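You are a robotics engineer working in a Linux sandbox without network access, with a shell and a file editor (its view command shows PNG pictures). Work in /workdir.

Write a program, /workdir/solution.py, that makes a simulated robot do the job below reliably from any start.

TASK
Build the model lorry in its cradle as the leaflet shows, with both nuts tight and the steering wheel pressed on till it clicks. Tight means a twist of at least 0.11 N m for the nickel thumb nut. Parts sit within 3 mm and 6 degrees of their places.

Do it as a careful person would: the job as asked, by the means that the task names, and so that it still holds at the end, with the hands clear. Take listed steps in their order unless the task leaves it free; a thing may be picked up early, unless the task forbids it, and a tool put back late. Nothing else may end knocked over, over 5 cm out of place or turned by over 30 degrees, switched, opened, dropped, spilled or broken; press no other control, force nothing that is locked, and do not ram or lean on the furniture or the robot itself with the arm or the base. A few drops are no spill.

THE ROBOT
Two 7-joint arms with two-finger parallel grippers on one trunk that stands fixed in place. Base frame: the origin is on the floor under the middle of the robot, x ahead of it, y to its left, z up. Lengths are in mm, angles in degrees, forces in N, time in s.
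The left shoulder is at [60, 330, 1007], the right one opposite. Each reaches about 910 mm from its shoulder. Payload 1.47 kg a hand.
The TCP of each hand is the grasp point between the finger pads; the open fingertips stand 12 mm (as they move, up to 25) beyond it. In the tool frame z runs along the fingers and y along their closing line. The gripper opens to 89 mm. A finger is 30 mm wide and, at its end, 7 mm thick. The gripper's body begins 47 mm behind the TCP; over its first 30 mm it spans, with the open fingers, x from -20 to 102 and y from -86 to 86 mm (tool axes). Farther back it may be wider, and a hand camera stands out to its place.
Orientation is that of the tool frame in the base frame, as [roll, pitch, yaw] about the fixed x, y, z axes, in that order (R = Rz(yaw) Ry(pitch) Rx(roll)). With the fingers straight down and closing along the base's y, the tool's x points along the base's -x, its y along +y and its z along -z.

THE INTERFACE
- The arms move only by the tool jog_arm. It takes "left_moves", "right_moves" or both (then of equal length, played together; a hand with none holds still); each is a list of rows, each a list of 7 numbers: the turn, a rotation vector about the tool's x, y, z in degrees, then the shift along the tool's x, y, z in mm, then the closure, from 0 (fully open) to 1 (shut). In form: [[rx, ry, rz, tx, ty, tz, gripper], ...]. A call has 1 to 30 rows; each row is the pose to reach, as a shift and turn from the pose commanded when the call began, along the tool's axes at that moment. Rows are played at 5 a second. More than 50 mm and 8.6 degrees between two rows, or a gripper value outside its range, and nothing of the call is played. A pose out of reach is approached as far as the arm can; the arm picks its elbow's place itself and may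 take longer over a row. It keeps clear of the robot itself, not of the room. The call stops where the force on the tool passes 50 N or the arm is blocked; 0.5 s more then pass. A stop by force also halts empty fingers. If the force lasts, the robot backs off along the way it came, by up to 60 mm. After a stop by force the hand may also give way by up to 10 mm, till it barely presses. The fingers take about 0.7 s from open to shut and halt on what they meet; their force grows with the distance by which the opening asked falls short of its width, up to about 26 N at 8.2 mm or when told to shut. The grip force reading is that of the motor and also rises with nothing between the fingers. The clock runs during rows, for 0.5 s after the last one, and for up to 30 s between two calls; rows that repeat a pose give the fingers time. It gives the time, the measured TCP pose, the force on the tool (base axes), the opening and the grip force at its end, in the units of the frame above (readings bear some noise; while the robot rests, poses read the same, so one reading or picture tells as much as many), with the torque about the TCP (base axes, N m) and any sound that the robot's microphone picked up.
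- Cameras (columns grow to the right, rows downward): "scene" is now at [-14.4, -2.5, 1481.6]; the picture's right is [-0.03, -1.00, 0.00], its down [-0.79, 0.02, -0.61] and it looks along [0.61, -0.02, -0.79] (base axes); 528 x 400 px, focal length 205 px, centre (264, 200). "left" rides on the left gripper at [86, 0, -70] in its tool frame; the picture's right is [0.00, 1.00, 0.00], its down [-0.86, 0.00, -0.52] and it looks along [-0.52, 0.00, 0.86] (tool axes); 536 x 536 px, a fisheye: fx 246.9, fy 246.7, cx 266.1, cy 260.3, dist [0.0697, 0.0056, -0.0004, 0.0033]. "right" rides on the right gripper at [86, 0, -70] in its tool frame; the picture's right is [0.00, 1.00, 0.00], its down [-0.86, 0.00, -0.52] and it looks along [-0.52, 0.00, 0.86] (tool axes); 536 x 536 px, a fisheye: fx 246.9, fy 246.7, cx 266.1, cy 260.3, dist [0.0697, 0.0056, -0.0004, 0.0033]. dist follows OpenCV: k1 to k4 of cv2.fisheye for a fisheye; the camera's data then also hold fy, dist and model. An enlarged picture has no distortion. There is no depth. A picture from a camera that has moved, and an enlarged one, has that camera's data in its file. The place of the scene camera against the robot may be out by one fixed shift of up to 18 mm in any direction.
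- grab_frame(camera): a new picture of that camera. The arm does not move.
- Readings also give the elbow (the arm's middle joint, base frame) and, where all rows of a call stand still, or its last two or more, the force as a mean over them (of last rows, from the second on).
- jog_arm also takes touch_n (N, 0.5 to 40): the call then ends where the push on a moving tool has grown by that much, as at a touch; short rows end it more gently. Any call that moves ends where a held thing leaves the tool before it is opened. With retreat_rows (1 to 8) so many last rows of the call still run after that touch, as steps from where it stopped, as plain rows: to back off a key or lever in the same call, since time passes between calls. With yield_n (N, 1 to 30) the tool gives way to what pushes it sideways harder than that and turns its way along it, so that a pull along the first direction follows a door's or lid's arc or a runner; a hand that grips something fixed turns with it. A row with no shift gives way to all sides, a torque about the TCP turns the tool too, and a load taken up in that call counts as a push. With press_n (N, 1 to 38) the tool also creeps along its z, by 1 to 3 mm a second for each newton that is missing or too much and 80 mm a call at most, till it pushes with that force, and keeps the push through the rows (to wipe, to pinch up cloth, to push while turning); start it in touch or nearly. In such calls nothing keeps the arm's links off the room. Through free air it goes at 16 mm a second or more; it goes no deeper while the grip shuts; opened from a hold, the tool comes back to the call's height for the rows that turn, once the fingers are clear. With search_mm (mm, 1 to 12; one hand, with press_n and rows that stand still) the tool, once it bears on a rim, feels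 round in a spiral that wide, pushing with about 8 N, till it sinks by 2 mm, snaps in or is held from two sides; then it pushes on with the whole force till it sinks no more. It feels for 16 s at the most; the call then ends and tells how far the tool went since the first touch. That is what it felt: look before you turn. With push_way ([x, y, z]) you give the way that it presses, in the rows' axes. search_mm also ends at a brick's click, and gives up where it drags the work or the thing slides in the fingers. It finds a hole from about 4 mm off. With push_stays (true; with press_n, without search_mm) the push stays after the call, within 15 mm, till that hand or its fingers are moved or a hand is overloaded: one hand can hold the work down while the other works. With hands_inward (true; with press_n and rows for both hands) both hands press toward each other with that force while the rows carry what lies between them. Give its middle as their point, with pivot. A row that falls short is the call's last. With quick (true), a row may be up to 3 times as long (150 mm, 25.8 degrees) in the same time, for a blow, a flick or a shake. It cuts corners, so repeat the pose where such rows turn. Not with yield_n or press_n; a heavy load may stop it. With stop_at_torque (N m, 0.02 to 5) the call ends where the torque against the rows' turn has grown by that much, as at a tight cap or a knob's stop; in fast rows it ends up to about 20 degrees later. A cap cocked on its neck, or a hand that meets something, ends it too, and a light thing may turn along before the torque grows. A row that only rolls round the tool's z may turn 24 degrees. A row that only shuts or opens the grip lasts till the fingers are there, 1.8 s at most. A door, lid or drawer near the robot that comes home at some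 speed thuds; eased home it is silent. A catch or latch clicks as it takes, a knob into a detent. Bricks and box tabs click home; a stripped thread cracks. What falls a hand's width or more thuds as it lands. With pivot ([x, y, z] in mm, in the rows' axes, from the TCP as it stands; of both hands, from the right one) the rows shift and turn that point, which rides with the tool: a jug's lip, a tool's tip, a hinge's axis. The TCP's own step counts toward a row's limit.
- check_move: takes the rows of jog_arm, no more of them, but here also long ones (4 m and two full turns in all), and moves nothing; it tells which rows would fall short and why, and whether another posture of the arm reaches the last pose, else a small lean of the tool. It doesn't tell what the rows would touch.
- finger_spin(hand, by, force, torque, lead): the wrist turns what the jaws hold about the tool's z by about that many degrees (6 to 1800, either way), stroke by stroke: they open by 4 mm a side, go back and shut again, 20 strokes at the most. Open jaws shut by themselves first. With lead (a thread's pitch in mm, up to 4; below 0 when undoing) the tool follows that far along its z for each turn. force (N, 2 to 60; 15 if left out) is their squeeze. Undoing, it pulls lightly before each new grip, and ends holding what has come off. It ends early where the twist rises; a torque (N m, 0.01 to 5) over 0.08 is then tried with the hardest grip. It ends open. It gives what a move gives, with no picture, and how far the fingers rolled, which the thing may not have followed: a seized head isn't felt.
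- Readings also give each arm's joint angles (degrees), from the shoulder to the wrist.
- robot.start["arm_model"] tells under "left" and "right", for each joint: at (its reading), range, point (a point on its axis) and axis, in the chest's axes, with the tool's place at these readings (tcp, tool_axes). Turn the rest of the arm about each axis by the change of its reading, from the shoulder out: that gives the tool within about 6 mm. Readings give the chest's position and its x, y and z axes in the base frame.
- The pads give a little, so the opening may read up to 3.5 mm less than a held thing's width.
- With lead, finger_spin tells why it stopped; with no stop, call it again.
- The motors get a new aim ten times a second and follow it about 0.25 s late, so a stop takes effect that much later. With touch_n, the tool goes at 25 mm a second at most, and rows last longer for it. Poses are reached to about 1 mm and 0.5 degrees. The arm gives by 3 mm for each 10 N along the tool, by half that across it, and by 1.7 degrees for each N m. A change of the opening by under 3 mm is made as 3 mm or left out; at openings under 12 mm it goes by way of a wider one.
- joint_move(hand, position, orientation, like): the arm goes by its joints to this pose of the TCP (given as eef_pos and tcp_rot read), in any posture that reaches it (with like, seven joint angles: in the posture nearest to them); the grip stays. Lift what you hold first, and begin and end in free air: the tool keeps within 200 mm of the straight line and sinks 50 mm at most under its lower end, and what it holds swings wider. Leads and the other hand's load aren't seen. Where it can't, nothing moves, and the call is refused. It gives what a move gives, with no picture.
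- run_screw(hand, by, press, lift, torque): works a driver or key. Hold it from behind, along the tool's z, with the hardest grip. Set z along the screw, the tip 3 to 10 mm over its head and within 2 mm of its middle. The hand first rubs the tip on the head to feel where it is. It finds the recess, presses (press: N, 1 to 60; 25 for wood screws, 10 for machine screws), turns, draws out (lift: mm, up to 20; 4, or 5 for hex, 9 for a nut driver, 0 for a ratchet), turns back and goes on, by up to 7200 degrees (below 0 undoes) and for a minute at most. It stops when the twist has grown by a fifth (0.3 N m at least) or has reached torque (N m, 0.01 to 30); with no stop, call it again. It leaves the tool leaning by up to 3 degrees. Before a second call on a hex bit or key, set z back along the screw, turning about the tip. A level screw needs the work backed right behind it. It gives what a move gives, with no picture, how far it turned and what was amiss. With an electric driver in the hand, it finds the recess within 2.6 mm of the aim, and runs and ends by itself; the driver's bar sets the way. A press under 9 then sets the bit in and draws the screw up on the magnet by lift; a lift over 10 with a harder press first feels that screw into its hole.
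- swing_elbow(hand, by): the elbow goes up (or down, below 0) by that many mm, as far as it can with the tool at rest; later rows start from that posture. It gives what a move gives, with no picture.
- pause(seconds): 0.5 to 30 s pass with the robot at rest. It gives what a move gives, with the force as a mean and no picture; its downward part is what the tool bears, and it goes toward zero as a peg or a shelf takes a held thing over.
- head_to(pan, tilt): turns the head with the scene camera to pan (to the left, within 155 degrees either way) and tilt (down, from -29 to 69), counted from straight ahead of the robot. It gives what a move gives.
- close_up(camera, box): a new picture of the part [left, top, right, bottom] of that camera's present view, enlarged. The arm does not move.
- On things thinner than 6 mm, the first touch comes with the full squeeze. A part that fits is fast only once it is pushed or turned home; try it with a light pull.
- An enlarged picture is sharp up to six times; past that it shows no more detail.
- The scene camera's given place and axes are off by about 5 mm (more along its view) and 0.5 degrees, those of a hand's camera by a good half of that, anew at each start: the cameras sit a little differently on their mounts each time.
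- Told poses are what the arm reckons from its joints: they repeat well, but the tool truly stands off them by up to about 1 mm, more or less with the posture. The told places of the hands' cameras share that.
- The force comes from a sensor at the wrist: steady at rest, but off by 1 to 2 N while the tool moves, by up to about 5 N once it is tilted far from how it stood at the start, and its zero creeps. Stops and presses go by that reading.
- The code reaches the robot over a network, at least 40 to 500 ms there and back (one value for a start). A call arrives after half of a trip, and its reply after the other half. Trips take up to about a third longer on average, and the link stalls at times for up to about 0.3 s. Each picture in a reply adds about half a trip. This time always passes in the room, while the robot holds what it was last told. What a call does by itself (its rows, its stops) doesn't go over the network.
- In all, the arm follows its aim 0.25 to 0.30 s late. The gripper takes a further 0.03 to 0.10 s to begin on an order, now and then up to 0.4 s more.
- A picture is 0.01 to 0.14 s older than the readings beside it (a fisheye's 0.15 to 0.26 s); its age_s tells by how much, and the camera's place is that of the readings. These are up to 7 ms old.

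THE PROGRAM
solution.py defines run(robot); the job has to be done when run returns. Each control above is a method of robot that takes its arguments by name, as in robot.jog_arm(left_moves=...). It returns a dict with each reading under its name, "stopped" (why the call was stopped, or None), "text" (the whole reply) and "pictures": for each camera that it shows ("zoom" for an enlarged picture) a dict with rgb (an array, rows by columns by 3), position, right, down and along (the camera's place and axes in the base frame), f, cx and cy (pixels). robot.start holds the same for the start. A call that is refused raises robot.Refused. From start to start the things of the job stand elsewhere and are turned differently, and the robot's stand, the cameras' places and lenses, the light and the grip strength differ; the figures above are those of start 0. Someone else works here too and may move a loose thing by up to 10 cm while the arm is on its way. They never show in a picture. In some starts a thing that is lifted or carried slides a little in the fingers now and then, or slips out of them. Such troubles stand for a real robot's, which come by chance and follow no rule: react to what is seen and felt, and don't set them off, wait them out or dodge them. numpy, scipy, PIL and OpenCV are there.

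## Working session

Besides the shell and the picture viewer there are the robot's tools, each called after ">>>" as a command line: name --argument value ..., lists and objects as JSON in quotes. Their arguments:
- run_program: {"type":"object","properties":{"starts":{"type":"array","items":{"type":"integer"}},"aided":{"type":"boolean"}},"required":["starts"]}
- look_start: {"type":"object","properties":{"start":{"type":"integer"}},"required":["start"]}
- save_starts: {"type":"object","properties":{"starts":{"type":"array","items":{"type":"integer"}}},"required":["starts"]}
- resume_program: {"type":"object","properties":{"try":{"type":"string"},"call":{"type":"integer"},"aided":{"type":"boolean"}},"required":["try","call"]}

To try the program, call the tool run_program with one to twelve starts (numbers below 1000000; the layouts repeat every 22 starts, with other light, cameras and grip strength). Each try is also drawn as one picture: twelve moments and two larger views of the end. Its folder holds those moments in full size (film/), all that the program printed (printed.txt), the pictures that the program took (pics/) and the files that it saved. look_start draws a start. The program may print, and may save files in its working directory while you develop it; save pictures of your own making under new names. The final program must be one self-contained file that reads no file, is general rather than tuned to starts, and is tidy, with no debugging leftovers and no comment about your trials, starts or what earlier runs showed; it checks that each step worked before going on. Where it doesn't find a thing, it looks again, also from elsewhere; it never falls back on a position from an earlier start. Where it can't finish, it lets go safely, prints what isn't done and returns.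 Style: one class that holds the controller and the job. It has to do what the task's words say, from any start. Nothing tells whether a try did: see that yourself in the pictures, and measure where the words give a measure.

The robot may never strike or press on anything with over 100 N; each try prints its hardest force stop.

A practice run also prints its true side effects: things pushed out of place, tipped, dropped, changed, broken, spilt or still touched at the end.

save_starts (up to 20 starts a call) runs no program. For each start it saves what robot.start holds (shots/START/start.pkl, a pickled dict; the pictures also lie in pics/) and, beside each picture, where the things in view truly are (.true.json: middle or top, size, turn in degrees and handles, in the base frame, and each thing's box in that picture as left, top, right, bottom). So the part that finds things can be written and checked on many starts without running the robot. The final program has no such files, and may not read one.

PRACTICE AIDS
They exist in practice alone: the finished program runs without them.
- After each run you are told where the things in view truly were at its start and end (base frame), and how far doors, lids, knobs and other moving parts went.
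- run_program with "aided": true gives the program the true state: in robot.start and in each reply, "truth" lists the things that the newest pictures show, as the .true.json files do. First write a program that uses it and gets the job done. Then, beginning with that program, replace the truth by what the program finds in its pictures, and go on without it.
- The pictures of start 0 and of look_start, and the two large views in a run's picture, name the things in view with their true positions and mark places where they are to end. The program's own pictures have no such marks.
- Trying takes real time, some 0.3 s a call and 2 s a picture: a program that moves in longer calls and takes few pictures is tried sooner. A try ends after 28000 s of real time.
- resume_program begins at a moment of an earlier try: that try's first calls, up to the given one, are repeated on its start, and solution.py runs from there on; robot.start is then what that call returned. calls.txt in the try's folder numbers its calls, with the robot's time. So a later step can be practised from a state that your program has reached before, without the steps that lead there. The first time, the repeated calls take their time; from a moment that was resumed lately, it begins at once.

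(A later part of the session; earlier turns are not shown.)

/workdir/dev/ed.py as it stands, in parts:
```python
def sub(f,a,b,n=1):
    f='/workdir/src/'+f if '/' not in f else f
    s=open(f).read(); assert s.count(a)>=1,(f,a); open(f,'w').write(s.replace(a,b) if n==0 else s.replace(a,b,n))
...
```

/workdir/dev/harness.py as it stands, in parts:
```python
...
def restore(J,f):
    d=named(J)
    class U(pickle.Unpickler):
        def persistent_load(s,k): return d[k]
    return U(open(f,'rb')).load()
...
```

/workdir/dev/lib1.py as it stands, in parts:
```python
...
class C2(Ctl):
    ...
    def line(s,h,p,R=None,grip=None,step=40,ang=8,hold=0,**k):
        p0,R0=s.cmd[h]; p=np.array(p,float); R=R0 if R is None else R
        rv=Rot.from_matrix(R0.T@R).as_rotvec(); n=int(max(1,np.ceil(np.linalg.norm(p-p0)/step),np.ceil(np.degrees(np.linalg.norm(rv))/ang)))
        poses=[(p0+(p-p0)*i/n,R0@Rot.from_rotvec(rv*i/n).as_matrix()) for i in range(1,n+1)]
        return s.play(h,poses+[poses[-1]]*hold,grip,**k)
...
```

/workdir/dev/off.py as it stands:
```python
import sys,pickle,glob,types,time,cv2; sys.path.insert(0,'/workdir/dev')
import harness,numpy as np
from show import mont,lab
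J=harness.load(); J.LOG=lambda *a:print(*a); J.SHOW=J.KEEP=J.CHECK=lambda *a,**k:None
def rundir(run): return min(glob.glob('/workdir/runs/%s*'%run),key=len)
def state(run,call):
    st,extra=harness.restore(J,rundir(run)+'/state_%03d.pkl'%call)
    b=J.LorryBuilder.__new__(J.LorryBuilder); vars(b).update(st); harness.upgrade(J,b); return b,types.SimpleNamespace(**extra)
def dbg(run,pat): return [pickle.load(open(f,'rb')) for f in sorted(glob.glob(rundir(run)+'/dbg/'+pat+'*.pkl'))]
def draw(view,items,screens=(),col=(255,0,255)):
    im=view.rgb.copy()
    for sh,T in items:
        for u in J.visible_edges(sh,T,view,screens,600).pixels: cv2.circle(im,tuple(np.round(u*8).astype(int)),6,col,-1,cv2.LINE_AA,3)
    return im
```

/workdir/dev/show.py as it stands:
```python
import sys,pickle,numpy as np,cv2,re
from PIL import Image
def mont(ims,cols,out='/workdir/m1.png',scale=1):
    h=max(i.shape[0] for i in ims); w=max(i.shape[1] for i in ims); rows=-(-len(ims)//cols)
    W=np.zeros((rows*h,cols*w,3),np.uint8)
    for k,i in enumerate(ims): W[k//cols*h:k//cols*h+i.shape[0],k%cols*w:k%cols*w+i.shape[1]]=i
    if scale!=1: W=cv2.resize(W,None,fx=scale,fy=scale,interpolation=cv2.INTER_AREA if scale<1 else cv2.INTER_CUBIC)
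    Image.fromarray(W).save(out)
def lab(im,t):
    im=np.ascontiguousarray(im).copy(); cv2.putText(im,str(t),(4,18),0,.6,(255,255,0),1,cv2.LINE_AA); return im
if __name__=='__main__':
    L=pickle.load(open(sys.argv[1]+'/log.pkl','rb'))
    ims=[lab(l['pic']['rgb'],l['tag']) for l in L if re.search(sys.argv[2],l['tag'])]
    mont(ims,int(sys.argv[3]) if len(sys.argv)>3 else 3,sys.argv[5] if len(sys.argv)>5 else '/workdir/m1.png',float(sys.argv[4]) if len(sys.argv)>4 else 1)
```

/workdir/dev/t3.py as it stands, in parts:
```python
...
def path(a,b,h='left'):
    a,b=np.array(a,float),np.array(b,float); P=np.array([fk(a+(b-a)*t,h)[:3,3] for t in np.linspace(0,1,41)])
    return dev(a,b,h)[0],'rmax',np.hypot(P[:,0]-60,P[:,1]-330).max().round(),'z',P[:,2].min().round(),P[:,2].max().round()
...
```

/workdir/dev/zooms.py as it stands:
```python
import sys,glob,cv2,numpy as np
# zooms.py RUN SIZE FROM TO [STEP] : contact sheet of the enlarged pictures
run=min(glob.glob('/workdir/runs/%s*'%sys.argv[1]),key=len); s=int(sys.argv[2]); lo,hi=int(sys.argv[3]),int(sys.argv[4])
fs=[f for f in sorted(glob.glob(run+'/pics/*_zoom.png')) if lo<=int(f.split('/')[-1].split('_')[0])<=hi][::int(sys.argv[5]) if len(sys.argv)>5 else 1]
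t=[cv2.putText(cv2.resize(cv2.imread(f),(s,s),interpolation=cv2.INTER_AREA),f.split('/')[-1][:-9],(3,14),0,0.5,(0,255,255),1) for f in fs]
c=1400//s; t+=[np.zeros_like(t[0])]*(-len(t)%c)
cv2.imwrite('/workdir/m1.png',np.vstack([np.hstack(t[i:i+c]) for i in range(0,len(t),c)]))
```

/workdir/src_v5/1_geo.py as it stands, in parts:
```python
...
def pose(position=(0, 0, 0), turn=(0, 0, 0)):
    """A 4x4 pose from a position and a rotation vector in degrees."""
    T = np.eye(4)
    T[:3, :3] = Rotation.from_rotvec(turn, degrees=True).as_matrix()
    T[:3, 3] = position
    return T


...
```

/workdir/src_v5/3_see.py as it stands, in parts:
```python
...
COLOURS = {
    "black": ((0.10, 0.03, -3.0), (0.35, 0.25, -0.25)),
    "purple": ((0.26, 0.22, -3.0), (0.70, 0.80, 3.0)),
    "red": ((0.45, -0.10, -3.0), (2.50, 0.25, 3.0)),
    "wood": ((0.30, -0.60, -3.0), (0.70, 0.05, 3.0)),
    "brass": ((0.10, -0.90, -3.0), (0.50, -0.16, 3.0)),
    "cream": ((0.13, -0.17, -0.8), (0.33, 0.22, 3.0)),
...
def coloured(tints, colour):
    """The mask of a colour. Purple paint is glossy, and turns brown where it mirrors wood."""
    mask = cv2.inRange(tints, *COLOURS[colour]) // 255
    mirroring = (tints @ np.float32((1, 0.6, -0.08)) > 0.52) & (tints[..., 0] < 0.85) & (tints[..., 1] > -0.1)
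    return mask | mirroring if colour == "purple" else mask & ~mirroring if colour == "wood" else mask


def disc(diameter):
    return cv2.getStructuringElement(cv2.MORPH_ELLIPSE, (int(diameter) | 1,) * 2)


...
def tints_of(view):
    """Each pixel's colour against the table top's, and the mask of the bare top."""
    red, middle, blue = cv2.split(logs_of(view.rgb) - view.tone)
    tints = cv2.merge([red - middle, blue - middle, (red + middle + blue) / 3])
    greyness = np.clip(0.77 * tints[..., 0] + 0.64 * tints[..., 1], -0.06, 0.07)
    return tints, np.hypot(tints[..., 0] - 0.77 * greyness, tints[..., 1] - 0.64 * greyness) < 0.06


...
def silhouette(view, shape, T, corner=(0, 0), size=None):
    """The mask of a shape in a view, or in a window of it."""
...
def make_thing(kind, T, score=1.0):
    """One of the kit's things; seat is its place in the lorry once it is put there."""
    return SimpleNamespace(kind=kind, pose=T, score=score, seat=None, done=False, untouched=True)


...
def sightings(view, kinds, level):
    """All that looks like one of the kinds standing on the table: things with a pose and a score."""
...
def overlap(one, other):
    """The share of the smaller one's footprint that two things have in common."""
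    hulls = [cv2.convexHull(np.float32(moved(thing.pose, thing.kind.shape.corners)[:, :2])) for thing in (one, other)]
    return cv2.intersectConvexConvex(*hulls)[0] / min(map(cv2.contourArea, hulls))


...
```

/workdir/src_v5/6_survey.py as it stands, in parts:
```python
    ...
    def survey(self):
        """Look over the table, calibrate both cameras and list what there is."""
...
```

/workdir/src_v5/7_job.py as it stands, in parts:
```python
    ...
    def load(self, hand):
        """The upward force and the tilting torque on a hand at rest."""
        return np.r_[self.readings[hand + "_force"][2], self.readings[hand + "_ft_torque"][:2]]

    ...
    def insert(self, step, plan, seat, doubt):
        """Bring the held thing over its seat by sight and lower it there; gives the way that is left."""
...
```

View /workdir/m1.png

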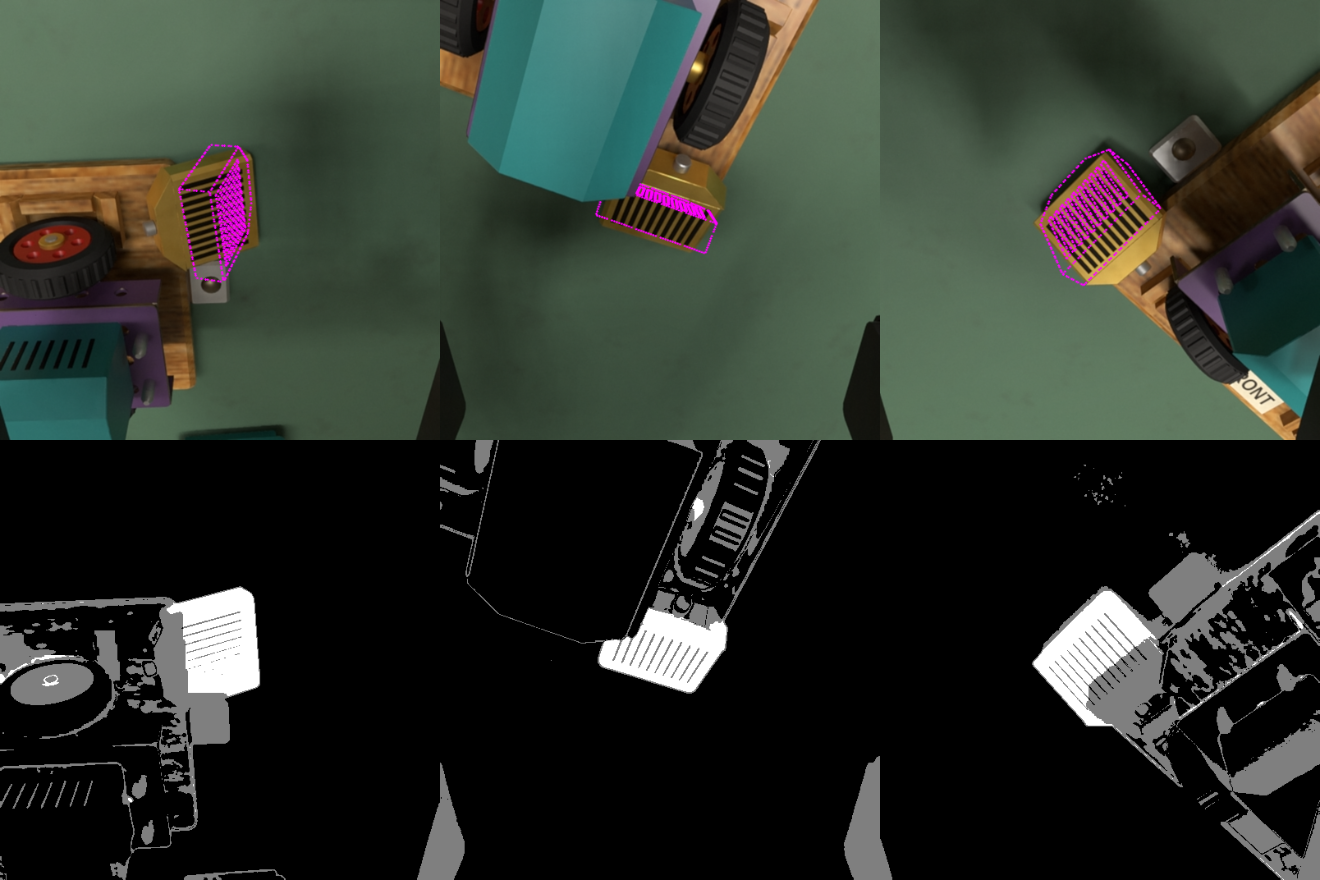

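```bash
cd /workdir; cat > /tmp/b.py <<'E'
import sys,os; sys.path.insert(0,'/workdir/dev')
from off import *
rng=np.random.default_rng(0)
B=[];W=[]
def px(v,shape,T,n):
    if 'tone' not in vars(v): return None
    m=cv2.erode(J.silhouette(v,shape,T),J.disc(7))>0
    for sh,F in v.screens:
        try: m&=J.silhouette(v,types.SimpleNamespace(solids=sh.solids[:8]),F)==0
        except Exception: pass
    t=J.tints_of(v)[0][m]
    return t[rng.integers(0,len(t),n)] if len(t) else None
for f in sorted(glob.glob('/workdir/runs/0[67]*/dbg/*refit_radiator.pkl')):
    v,Ts=pickle.load(open(f,'rb')); p=px(v,J.RADIATOR.shape,Ts[0],400)
    if p is not None: B.append(p)
for d in sorted(glob.glob('/workdir/runs/0[67]*/dbg')):
    for f in sorted(glob.glob(d+'/*_cal.pkl'))[::4]:
        v,Ts=pickle.load(open(f,'rb')); p=px(v,J.CRADLE.shape,Ts[0],200)
        if p is not None: W.append(p)
print(len(B),len(W)); B=np.vstack(B); W=np.vstack(W); pickle.dump((B,W),open('/tmp/bw.pkl','wb'))
def plot(i,j,lo,hi):
    im=np.zeros((500,500,3),np.float32)
    for c,X in ((1,B),(2,W)):
        h,_,_=np.histogram2d(X[:,j],X[:,i],250,[(lo[1],hi[1]),(lo[0],hi[0])]); im[...,c]=cv2.resize(np.log1p(h*3e4/len(X))/3.5,(500,500),interpolation=0)
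    im=(im.clip(0,1)*255).astype(np.uint8)
    for x in np.arange(-3,3,.2):
        a=int((x-lo[0])/(hi[0]-lo[0])*500); b=int((x-lo[1])/(hi[1]-lo[1])*500)
        cv2.line(im,(a,0),(a,500),(80,50,50)); cv2.line(im,(0,b),(500,b),(80,50,50)); cv2.putText(im,'%.1f'%x,(a,12),0,.35,(255,255,255)); cv2.putText(im,'%.1f'%x,(0,b),0,.35,(255,255,255))
    return im
cv2.imwrite('m1.png',np.hstack([plot(0,1,(-.1,-1.1),(.9,.4)),plot(2,0,(-1.6,-.1),(1.2,.9)),plot(2,1,(-1.6,-1.1),(1.2,.4))]))
E
time python3 /tmp/b.py
```

```text
82 153
real	0m3.876s
user	0m2.898s
sys	0m1.054s
```

View /workdir/m1.png

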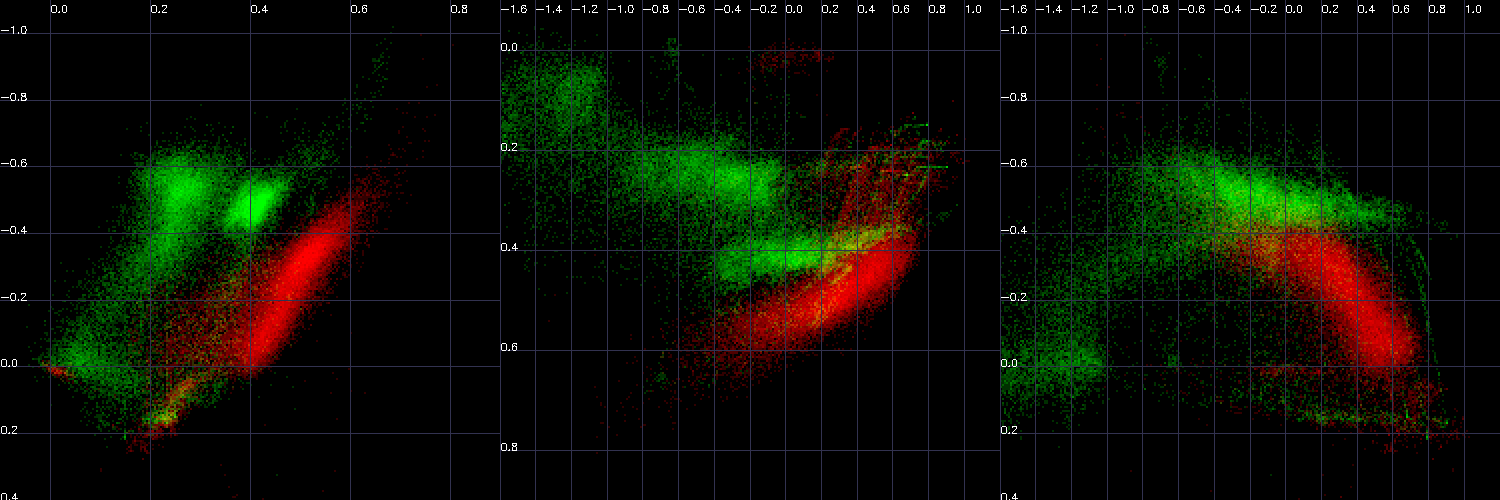

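```bash
cd /workdir; cat > dev/stock2.py <<'E'
import sys,os; sys.path.insert(0,'/workdir/dev')
from off import *
from multiprocessing import Pool
J.LOG=lambda *a:None
def one(d):
    views,cr=pickle.load(open(d+'/survey.pkl','rb')); en=[v for _,v in views][1::2]; out=''
    for k in (J.RADIATOR,J.HOLDER):
        s=sorted([t for v in en for t in J.sightings(v,[k],cr[2,3])],key=lambda t:-t.score)
        s=[t for t in s if J.overlap(t,J.make_thing(J.CRADLE,cr))<.3]
        o=[t.score for t in s if np.linalg.norm(t.pose[:2,3]-s[0].pose[:2,3])>30]
        out+=' %s %.2f/%.2f'%(s[0].pose[:2,3].round().astype(int).tolist(),s[0].score,max(o,default=0)) if s else ' none'
    return d[14:]+out
if __name__=='__main__':
    ds=[d for p in sys.argv[1:] for d in sorted(glob.glob('/workdir/runs/%s*'%p)) if os.path.exists(d+'/survey.pkl')]
    with Pool(2) as p:
        for r in p.imap(one,ds): print(r)
E
grep -al "locate radiator" runs/*/log.txt | tr '\n' ' '
( time python3 dev/stock2.py 062 069 070 072 064_start224 > /tmp/st_before.txt ) 2>&1 | grep real
python3 - <<'E'
import sys; sys.path.insert(0,'/workdir/dev')
from ed import *
sub('src/3_see.py','''    "brass": ((0.10, -0.90, -3.0), (0.50, -0.16, 3.0)),''','''    "brass": ((0.10, -1.10, -3.0), (0.70, -0.16, 3.0)),''')
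sub('src/3_see.py','''    """The mask of a colour. Purple paint is glossy, and turns brown where it mirrors wood."""
    mask = cv2.inRange(tints, *COLOURS[colour]) // 255
    mirroring = (tints @ np.float32((1, 0.6, -0.08)) > 0.52) & (tints[..., 0] < 0.85) & (tints[..., 1] > -0.1)
    return mask | mirroring if colour == "purple" else mask & ~mirroring if colour == "wood" else mask
''','''    """The mask of a colour. Brass is yellower than wood; purple paint is glossy, and brown where it mirrors wood."""
    mask = cv2.inRange(tints, *COLOURS[colour]) // 255
    yellow = tints @ np.float32((1, 0.53, 0)) < 0.22
    mirroring = (tints @ np.float32((1, 0.6, -0.08)) > 0.52) & (tints[..., 0] < 0.85) & (tints[..., 1] > -0.1)
    return {"brass": mask & yellow, "wood": mask & ~yellow & ~mirroring, "purple": mask | mirroring}.get(colour, mask)
''')
E
python3 dev/stock2.py 062 069 070 072 064_start224 > /tmp/st_after.txt; paste /tmp/st_before.txt <(cut -d' ' -f2- /tmp/st_after.txt); python3 dev/loc1.py 072_start6003 651
```

```text
runs/045_start1/log.txt runs/045_start6/log.txt runs/054_start14/log.txt runs/054_start19/log.txt runs/054_start20/log.txt runs/054_start4/log.txt runs/057_start113/log.txt runs/057_start126/log.txt runs/060_start110/log.txt runs/060_start111/log.txt runs/060_start114/log.txt runs/060_start120/log.txt runs/061_start139/log.txt runs/061_start146/log.txt runs/061_start149/log.txt runs/061_start151/log.txt runs/062_start202/log.txt runs/062_start205/log.txt runs/064_start223/log.txt runs/064_start224/log.txt runs/069_start312/log.txt runs/070_start327/log.txt runs/072_start6003/log.txt real	1m17.785s
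062_start116 [593, 176] 0.90/0.36 [685, -212] 0.68/0.15	[593, 176] 0.89/0.27 [685, -212] 0.68/0.16
062_start200 [347, -139] 0.84/0.31 [504, -572] 0.51/0.00	[347, -139] 0.84/0.25 [504, -572] 0.51/0.00
062_start201 [636, -195] 0.98/0.33 [542, -642] 0.70/0.21	[636, -195] 0.98/0.00 [542, -642] 0.69/0.21
062_start202 [335, -43] 0.33/0.31 [475, -577] 0.63/0.00	none [475, -577] 0.63/0.00
062_start203 [237, -158] 0.46/0.32 [479, -575] 0.61/0.00	[237, -158] 0.46/0.31 [479, -575] 0.61/0.00
062_start204 [595, 178] 0.94/0.40 [687, -212] 0.67/0.14	[595, 178] 0.93/0.27 [687, -212] 0.67/0.14
062_start205 [495, 127] 0.94/0.36 [828, 38] 0.54/0.20	[495, 127] 0.94/0.38 [828, 38] 0.54/0.20
062_start206 [373, 144] 0.94/0.35 [537, -188] 0.68/0.20	[373, 144] 0.93/0.00 [537, -188] 0.67/0.20
062_start207 [305, -250] 0.86/0.26 [469, -572] 0.71/0.27	[305, -250] 0.86/0.00 [469, -572] 0.71/0.27
062_start208 [522, -73] 0.77/0.32 [499, -566] 0.65/0.00	[522, -73] 0.76/0.00 [499, -566] 0.65/0.00
062_start209 [656, -123] 0.83/0.38 [591, -683] 0.69/0.21	[656, -123] 0.83/0.29 [591, -683] 0.69/0.21
062_start210 [584, -80] 0.52/0.37 [822, -109] 0.65/0.20	[584, -81] 0.81/0.29 [822, -109] 0.65/0.20
069_start310 [347, -138] 0.85/0.29 [502, -572] 0.59/0.00	[347, -138] 0.85/0.00 [502, -572] 0.59/0.00
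069_start311 [636, -195] 0.89/0.34 [543, -641] 0.69/0.21	[636, -195] 0.88/0.33 [543, -641] 0.69/0.21
069_start312 [292, -136] 0.33/0.32 [478, -577] 0.67/0.25	none [478, -577] 0.66/0.25
069_start313 [236, -158] 0.54/0.34 [479, -574] 0.63/0.00	[236, -158] 0.54/0.33 [479, -574] 0.63/0.00
069_start314 [594, 176] 0.96/0.40 [686, -211] 0.69/0.00	[594, 176] 0.96/0.28 [686, -211] 0.69/0.00
069_start315 [497, 129] 0.84/0.38 [828, 41] 0.64/0.21	[497, 129] 0.84/0.29 [828, 41] 0.63/0.21
069_start5006 [584, -80] 0.48/0.32 [822, -112] 0.65/0.21	[584, -80] 0.62/0.29 [822, -112] 0.65/0.21
069_start5008 [596, -185] 0.98/0.33 [503, -553] 0.65/0.20	[596, -185] 0.97/0.31 [503, -553] 0.64/0.20
070_start314 [594, 176] 0.96/0.42 [685, -212] 0.68/0.00	[594, 176] 0.96/0.29 [685, -212] 0.68/0.00
070_start320 [585, -78] 0.48/0.32 [821, -112] 0.68/0.22	[585, -80] 0.83/0.31 [821, -112] 0.68/0.19
070_start321 [430, -187] 0.91/0.39 [489, -578] 0.70/0.00	[430, -187] 0.91/0.29 [489, -578] 0.70/0.00
070_start322 [596, -186] 0.97/0.37 [503, -554] 0.70/0.00	[596, -186] 0.97/0.30 [503, -554] 0.70/0.00
070_start323 [529, 191] 0.93/0.41 [471, -220] 0.74/0.23	[529, 191] 0.92/0.23 [471, -220] 0.74/0.23
070_start324 [414, 19] 0.74/0.32 [812, -46] 0.58/0.20	[414, 19] 0.74/0.23 [812, -46] 0.58/0.20
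070_start325 [541, 189] 0.91/0.39 [808, -161] 0.66/0.20	[541, 189] 0.90/0.32 [808, -161] 0.66/0.20
070_start326 [345, -177] 0.85/0.37 [514, -526] 0.71/0.23	[345, -177] 0.85/0.34 [514, -526] 0.71/0.23
070_start327 [483, 164] 0.37/0.36 [777, -46] 0.84/0.22	[484, 163] 0.78/0.00 [777, -46] 0.84/0.21
070_start328 [588, 145] 1.00/0.35 [581, -238] 0.73/0.14	[588, 145] 1.00/0.33 [581, -238] 0.73/0.14
072_start6001 [539, 189] 0.58/0.49 [809, -161] 0.63/0.15	[539, 189] 0.58/0.28 [809, -161] 0.63/0.15
072_start6003 [486, 164] 0.37/0.36 [780, -47] 0.74/0.22	[486, 163] 0.78/0.00 [780, -47] 0.74/0.22
072_start6004 [589, 144] 0.82/0.30 [582, -238] 0.66/0.14	[589, 144] 0.82/0.29 [582, -238] 0.66/0.14
072_start6008 [347, -137] 1.01/0.33 [503, -572] 0.67/0.24	[347, -137] 1.01/0.32 [503, -572] 0.67/0.24
072_start6011 [238, -158] 0.58/0.36 [480, -575] 0.76/0.19	[238, -158] 0.58/0.35 [480, -575] 0.76/0.19
064_start224 [344, -107] 0.35/0.33 [477, -578] 0.67/0.00	[529, -614] 0.23/0.20 [477, -578] 0.67/0.00
7.897157430648804 0.8585980581738288 [485.5  147.64 752.41] [482.58 151.48 756.69] [('brass radiator', [484.0, 147.0, 752.0], 67)]
```

```bash
cd /workdir; ls runs/071_start6011/pics | grep zoom.png | sed -n '/^6[0-9][0-9]_/p' | tr '\n' ' '; python3 dev/zooms.py 071_start6011 220 640 860
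```

```text
607_zoom.png 610_zoom.png 615_zoom.png 618_zoom.png 621_zoom.png 625_zoom.png 634_zoom.png 637_zoom.png 669_zoom.png 672_zoom.png 
```

View /workdir/m1.png

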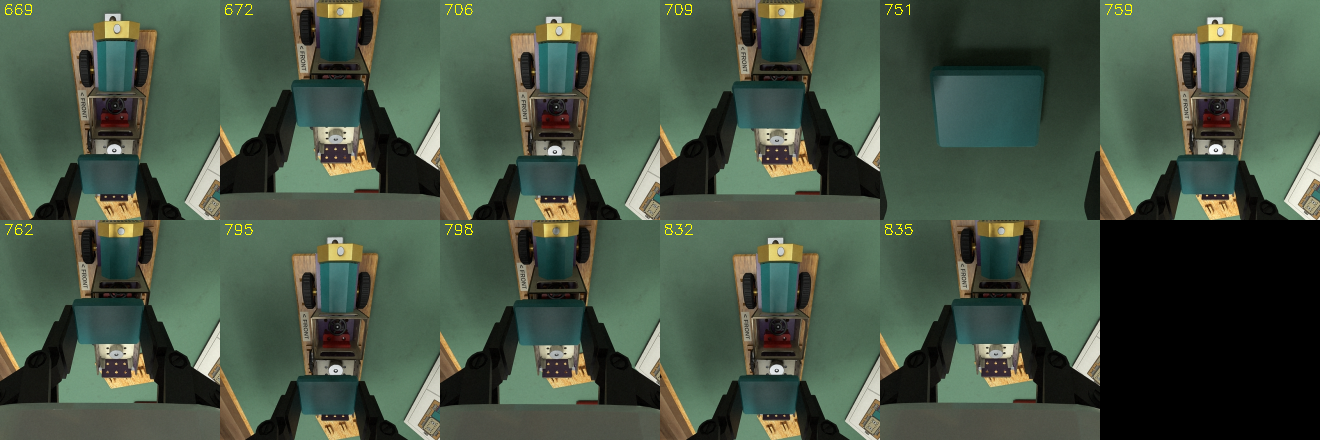

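```bash
cd /workdir; python3 dev/zooms.py 071_start6011 260 560 640; cp m1.png m2.png;  python3 dev/zooms.py 071_start6011 260 1170 1400
```

```text
(no output)
```

View /workdir/m2.png

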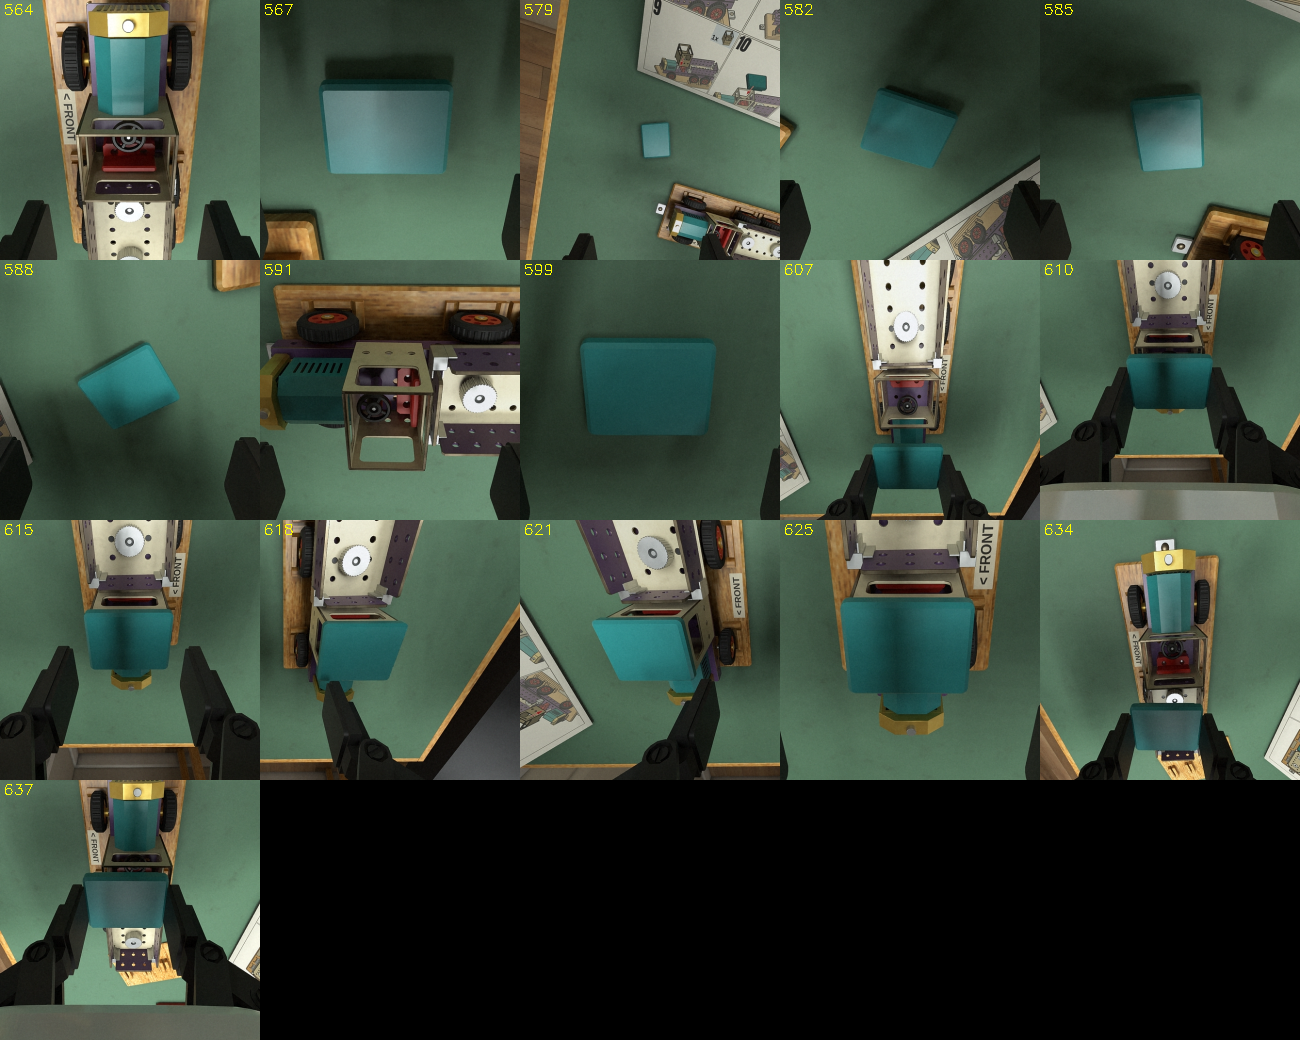

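View /workdir/m1.png

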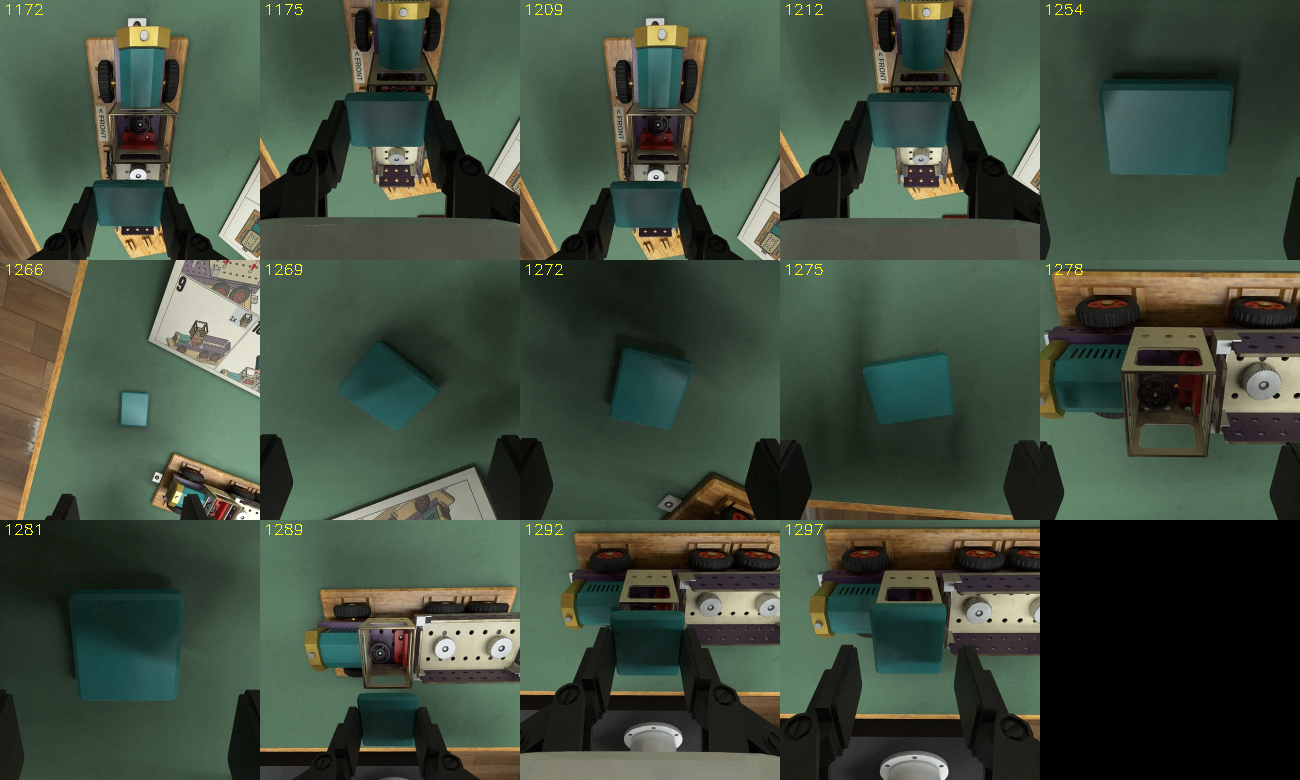

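```bash
cd /workdir; sed -n '/^def make_step/,/^RANK/p' src/2_parts.py; cat > /tmp/c.py <<'E'
import sys,os,re; sys.path.insert(0,'/workdir/dev')
from off import *
for d in sorted(glob.glob('/workdir/runs/069*')+glob.glob('/workdir/runs/07[02]*')+glob.glob('/workdir/runs/063*')):
    fs=sorted(glob.glob(d+'/state_*.pkl'),key=lambda f:int(f.split('_')[-1][:-4]))
    st,_=harness.restore(J,fs[-1]); lv=st['cradle'].pose[2,3]
    z={t.kind.name:t.pose[2,3]-lv for t in st['things'] if t.done}
    log=open(d+'/log.txt',errors='ignore').read(); i=log.rfind('grasp'); tail=log[i:]
    print(d[14:],'lv %.1f'%lv,' '.join('%s %.1f'%(k[:4],z[k]) for k in ('chassis','load bed','cab') if k in z),'| down',re.findall(r'down (-?[\d.]+)',tail),'lorry',[(a,b.split()[2]) for a,b in re.findall(r'lorry ([\d.]+) \[([^\]]*)\]',tail)],'rise',re.findall(r'rise (-?[\d.]+)',tail)[-1:])
E
python3 /tmp/c.py
```

```text
def make_step(kind, guides, seats, entry, rest=0.0):
    """A step of the leaflet.

    guides: the kinds that its seats are sighted from; seats: its places in the first guide's frame;
    entry: how far above a seat it engages; rest: how far above it stands till it is fastened.
    """
    return SimpleNamespace(kind=kind, guides=guides, seats=seats, entry=entry, rest=rest)


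FRONT = (CHASSIS, SEAT, BONNET, RADIATOR, STEERING_WHEEL)
LEAFLET = (
    make_step(WHEEL_SET, (CRADLE,), [flat(x, 0, 10) for x in AXLES], 7),
    make_step(CHASSIS, (CRADLE, WHEEL_SET), [flat(0, 0, 22)], 10),
    make_step(BED, FRONT, [flat(-48, 0, 23)], 19),
    make_step(NUT, (BED,), [flat(x, 0, 10) for x in (-26, 26)], 10, rest=5.3),
    make_step(END_BOARD, (BED,), [flat(x, 0, 10, 90) for x in (-52.15, 52.15)], 16),
    make_step(SIDE_BOARD, (BED,), [flat(0, y, 10) for y in (-26.2, 26.2)], 16),
    make_step(SEAT, FRONT, [flat(19, 0, 23)], 9),
    make_step(BONNET, FRONT, [flat(70, 0, 23)], 9),
    make_step(RADIATOR, FRONT, [flat(95, 0, 23)], 31),
    make_step(STEERING_WHEEL, FRONT, [flat(38, 0, 45)], 9, rest=2),
    make_step(CAB, FRONT, [flat(29.9, 0, 17)], 31),
    make_step(ROOF, (CAB,), [flat(0, 0, 52)], 6),
)
RANK = {kind.name: number for number, kind in enumerate((CRADLE, *(step.kind for step in LEAFLET), HOLDER))}
063_start204 lv 742.8 chas 19.1 load 42.5 cab 34.8 | down ['0.2'] lorry [('0.7', '-1.42'), ('0.66', '0.14'), ('0.52', '-0.56')] rise ['1.8']
063_start211 lv 739.9 chas 22.0 load 44.4 cab 39.0 | down ['0.4'] lorry [('0.69', '-0.43'), ('0.61', '0.47'), ('0.55', '-0.13'), ('0.53', '-0.18')] rise ['0.2']
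063_start212 lv 738.3 chas 22.1 load 45.7 cab 39.3 | down ['0.6'] lorry [('0.63', '0.03'), ('0.62', '0.15'), ('0.48', '0.56')] rise ['-0.2']
063_start213 lv 739.8 chas 20.7 load 43.8 cab 38.3 | down ['-0.1'] lorry [('0.68', '0.38'), ('0.63', '0.3'), ('0.52', '-0.44')] rise ['0.1']
063_start214 lv 739.2 chas 21.5 load 44.5 cab 38.1 | down ['0.2'] lorry [('0.58', '-0.78'), ('0.55', '0.26'), ('0.42', '-0.43')] rise ['1.2']
063_start215 lv 737.5 chas 22.4 load 46.9 cab 40.1 | down ['0.3'] lorry [('0.56', '0.54'), ('0.5', '0.08'), ('0.41', '-1.69')] rise ['1.6']
063_start216 lv 739.1 chas 21.2 load 44.4 cab 37.9 | down ['0.9'] lorry [('0.75', '-0.03'), ('0.62', '-0.33'), ('0.59', '0.75')] rise ['-0.1']
063_start217 lv 738.3 chas 21.7 load 44.2 cab 39.0 | down ['-0.0'] lorry [('0.68', '0.27'), ('0.68', '0.06'), ('0.58', '-0.35')] rise ['0.5']
063_start218 lv 739.5 chas 21.6 load 45.8 cab 38.2 | down ['0.6'] lorry [('0.59', '-0.31'), ('0.57', '-0.08'), ('0.47', '0.48')] rise ['-0.2']
063_start219 lv 739.5 chas 20.1 load 44.4 cab 37.6 | down ['0.4'] lorry [('0.69', '0.59'), ('0.65', '-0.1'), ('0.5', '0.73')] rise ['-0.4']
063_start220 lv 738.5 chas 20.3 load 44.2 cab 39.4 | down ['0.1'] lorry [('0.61', '1.97'), ('0.59', '0.13'), ('0.45', '-1.28')] rise ['1.2']
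063_start221 lv 739.2 chas 21.6 load 45.1 cab 38.7 | down ['0.1'] lorry [('0.73', '-0.23'), ('0.69', '0.34'), ('0.57', '-0.46')] rise ['0.5']
069_start310 lv 739.6 chas 22.0 load 45.1 cab 38.2 | down ['0.6'] lorry [('0.55', '-0.77'), ('0.48', '0.04'), ('0.43', '-0.73')] rise ['0.8']
069_start311 lv 739.0 chas 22.4 load 45.3 cab 38.2 | down ['0.5'] lorry [('0.63', '-1.19'), ('0.59', '-0.01'), ('0.45', '-0.21')] rise ['0.3']
069_start312 lv 739.6 chas 21.7 load 45.5 cab 38.6 | down ['0.6'] lorry [('0.7', '-0.21'), ('0.67', '0.15'), ('0.44', '1.24')] rise ['-1.3']
069_start313 lv 739.7 chas 23.0 load 46.0 cab 38.8 | down ['0.3'] lorry [('0.69', '-1.32'), ('0.66', '0.1'), ('0.54', '-0.35')] rise ['0.5']
069_start314 lv 739.8  | down ['0.5'] lorry [('0.63', '0.2'), ('0.6', '-0.13'), ('0.68', '0.')] rise ['0.1']
069_start315 lv 739.2 chas 21.8 load 45.2 cab 38.4 | down ['0.5'] lorry [('0.65', '-0.4'), ('0.6', '-0.05'), ('0.51', '-0.55')] rise ['0.8']
069_start5006 lv 739.3 chas 22.2 load 45.4 cab 38.9 | down ['0.2'] lorry [('0.65', '-0.62'), ('0.58', '0.26'), ('0.55', '-1.05')] rise ['1.4']
069_start5008 lv 739.8 chas 21.4 load 44.7 cab 37.9 | down ['0.6'] lorry [('0.64', '-0.64'), ('0.6', '0.12'), ('0.6', '0.03'), ('0.52', '-0.38')] rise ['-0.0']
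070_start314 lv 740.5 chas 20.8 load 43.8 cab 37.3 | down ['0.4'] lorry [('0.68', '-0.24'), ('0.58', '-0.21'), ('0.57', '-0.78')] rise ['0.2']
070_start320 lv 739.7 chas 21.0 load 44.2 cab 39.0 | down ['0.4'] lorry [('0.63', '0.87'), ('0.57', '0.15'), ('0.44', '-0.22')] rise ['0.1']
070_start321 lv 740.2 chas 22.2 load 44.5 cab 38.4 | down ['0.1'] lorry [('0.72', '-0.05'), ('0.66', '0.1'), ('0.49', '-0.66')] rise ['0.8']
070_start322 lv 739.8 chas 22.4 load 45.8 cab 38.3 | down ['0.5'] lorry [('0.64', '-1.21'), ('0.64', '0.08'), ('0.41', '-0.65')] rise ['0.8']
070_start323 lv 738.9 chas 23.9 load 48.9 cab 40.3 | down ['0.4'] lorry [('0.73', '-0.71'), ('0.71', '0.16'), ('0.54', '0.12')] rise ['-0.3']
070_start324 lv 739.8 chas 20.7 load 44.6 cab 38.4 | down ['0.0'] lorry [('0.61', '0.67'), ('0.56', '-0.05'), ('0.49', '0.19')] rise ['-0.5']
070_start325 lv 737.3 chas 21.7 load 45.2 cab 41.2 | down ['-0.1'] lorry [('0.62', '2.32'), ('0.58', '0.25'), ('0.53', '2.96')] rise ['-2.2']
070_start326 lv 739.9 chas 21.3 load 45.2 cab 38.3 | down ['0.7'] lorry [('0.72', '-0.05'), ('0.7', '0.09'), ('0.64', '-0.47')] rise ['0.4']
070_start327 lv 740.0 chas 23.0 load 48.6 cab 38.8 | down ['0.4'] lorry [('0.73', '-1.28'), ('0.67', '0.08'), ('0.49', '-0.32')] rise ['1.0']
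070_start328 lv 739.9 chas 20.8 load 44.3 cab 37.8 | down ['0.5'] lorry [('0.65', '0.1'), ('0.63', '-0.18'), ('0.59', '-0.26')] rise ['0.6']
072_start6001 lv 739.0 chas 21.9 load 44.6 cab 38.5 | down ['0.4'] lorry [('0.69', '-0.46'), ('0.65', '-0.01'), ('0.54', '-0.35')] rise ['0.5']
072_start6003 lv 739.2 chas 21.7 load 44.8 | down ['-0.4'] lorry [('0.7', '0.13'), ('0.6', '0.65'), ('0.71', '-0.9'), ('0.63', '-0.07')] rise ['0.3']
072_start6004 lv 739.4 chas 21.9 load 45.2 cab 38.2 | down ['0.5'] lorry [('0.53', '-0.51'), ('0.49', '-0.19'), ('0.51', '0.99')] rise ['-0.6']
072_start6008 lv 739.6 chas 21.5 load 45.1 cab 38.7 | down ['-0.1'] lorry [('0.69', '-0.'), ('0.69', '0.13'), ('0.52', '0.21')] rise ['0.0']
072_start6011 lv 739.7 chas 22.5 load 46.0 cab 39.2 | down ['0.5'] lorry [('0.68', '-0.26'), ('0.58', '0.8'), ('0.5', '0.26')] rise ['-1.1']
```

```bash
cd /workdir; cat runs/071_start6011/pics/615_zoom.json; sed -n '/^def cab_shape/,/^def make_kind/p' src/2_parts.py | head -40; sed -n '/^def refine/,/^def best_fit/p' src/1_geo.py;  python3 dev/zooms.py 071_start6001 260 880 1100
```

```text
{"position": [433.7, -406.5, 950.2], "right": [-0.9999, 0.0094, 0.0027], "down": [0.0094, 0.8554, 0.5178], "along": [0.0025, 0.5178, -0.8555], "f": 447.8, "cx": 269.3, "cy": 204.1, "age_s": 0.184}def cab_shape():
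    side = [box(-20, 20, 22.7, 24, 0, 32.2), box(-20, 20, 22.7, 24, 53, 58),
            *mirrored([box(15, 20, 22.7, 24, 32.2, 53)], "x")]
    end = [box(18.7, 20, -22.7, 22.7, 6, 39), box(18.7, 20, -22.7, 22.7, 53, 58),
           *mirrored([box(18.7, 20, 18, 22.7, 39, 53)], "y")]
    holes = side_holes([(PITCH * i, 16.3) for i in (-1, 0, 1)], 24)
    return make_shape(mirrored(side, "y") + mirrored(end, "x"), holes=holes)


def roof_shape():
    lid = np.vstack([*(oblong(-22, 22, -26, 26, z, 2.1) for z in (7.85, 12.15)),
                     *(oblong(-20.2, 20.2, -24.2, 24.2, z, 0.8) for z in (6, 14))])
    plug = np.vstack([box(-18.3, 18.3, -22.3, 22.3, 3, 6), oblong(-16.5, 16.5, -20.5, 20.5, 0)])
    return make_shape([lid, plug], spacing=0.8)


def turns(axis, angles, height=0.0):
    """Poses that turn a thing about an axis through the point at that height over its origin."""
    return np.array([flat(z=height) @ pose(turn=angle * axis) @ flat(z=-height) for angle in angles])


def combined(first, second):
    """Each of the first poses, followed by each of the second."""
    return (first[:, None] @ second).reshape(-1, 4, 4)


def pinch(axis, width, height=0.0):
    """A way to hold a thing: a frame midway between two of its faces with y across them, and their distance."""
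    return pose(height * UP, {"x": -90 * UP, "y": 0 * UP, "z": 90 * AHEAD}[axis]), width


def sides_of(shape):
    """The outward normals of the sides that a shape may rest on."""
    hull = ConvexHull(shape.corners)
    a, b, c = shape.corners[hull.simplices].transpose(1, 0, 2)
    normals = hull.equations[:, :3]
    areas = (normals @ normals.T > 0.9999) @ np.linalg.norm(np.cross(b - a, c - a), axis=1)
    return normals[areas > 0.05 * areas.max()]


def refine(shape, T, views, freedom, screens=(), grain=0.12):
    """Settle T on the picture's edges; freedom is how far each of the six may be off. Gives pose and score."""
    stiffness, offsets = 1 / (np.asarray(freedom, float) + 1e-6) ** 2, np.arange(-16, 17) * grain
    total, score = np.zeros(6), 0.0
    for widths in ((6, 5, 4, 3), (3, 2.5, 2, 2, 2)):
        contrast, weight, slopes, _ = edge_rows(shape, T, views, screens, offsets)
        if len(weight) < 8:
            return T, 0.0
        places, worth = peaks_of(contrast, offsets)
        step = np.zeros(6)
        for width in np.repeat(widths, 2):
            target, merit = nearest_peaks(places, worth, slopes @ step, width * grain)
            trust = weight * merit / (6 * grain) ** 2
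            pull = slopes.T @ (trust * target) - stiffness * total
            step = np.linalg.solve(slopes.T * trust @ slopes + np.diag(stiffness), pull)
        T, total, score = nudged(T, step), total + step, np.average(merit, weights=weight)
    return T, score


def best_fit(fits):
```

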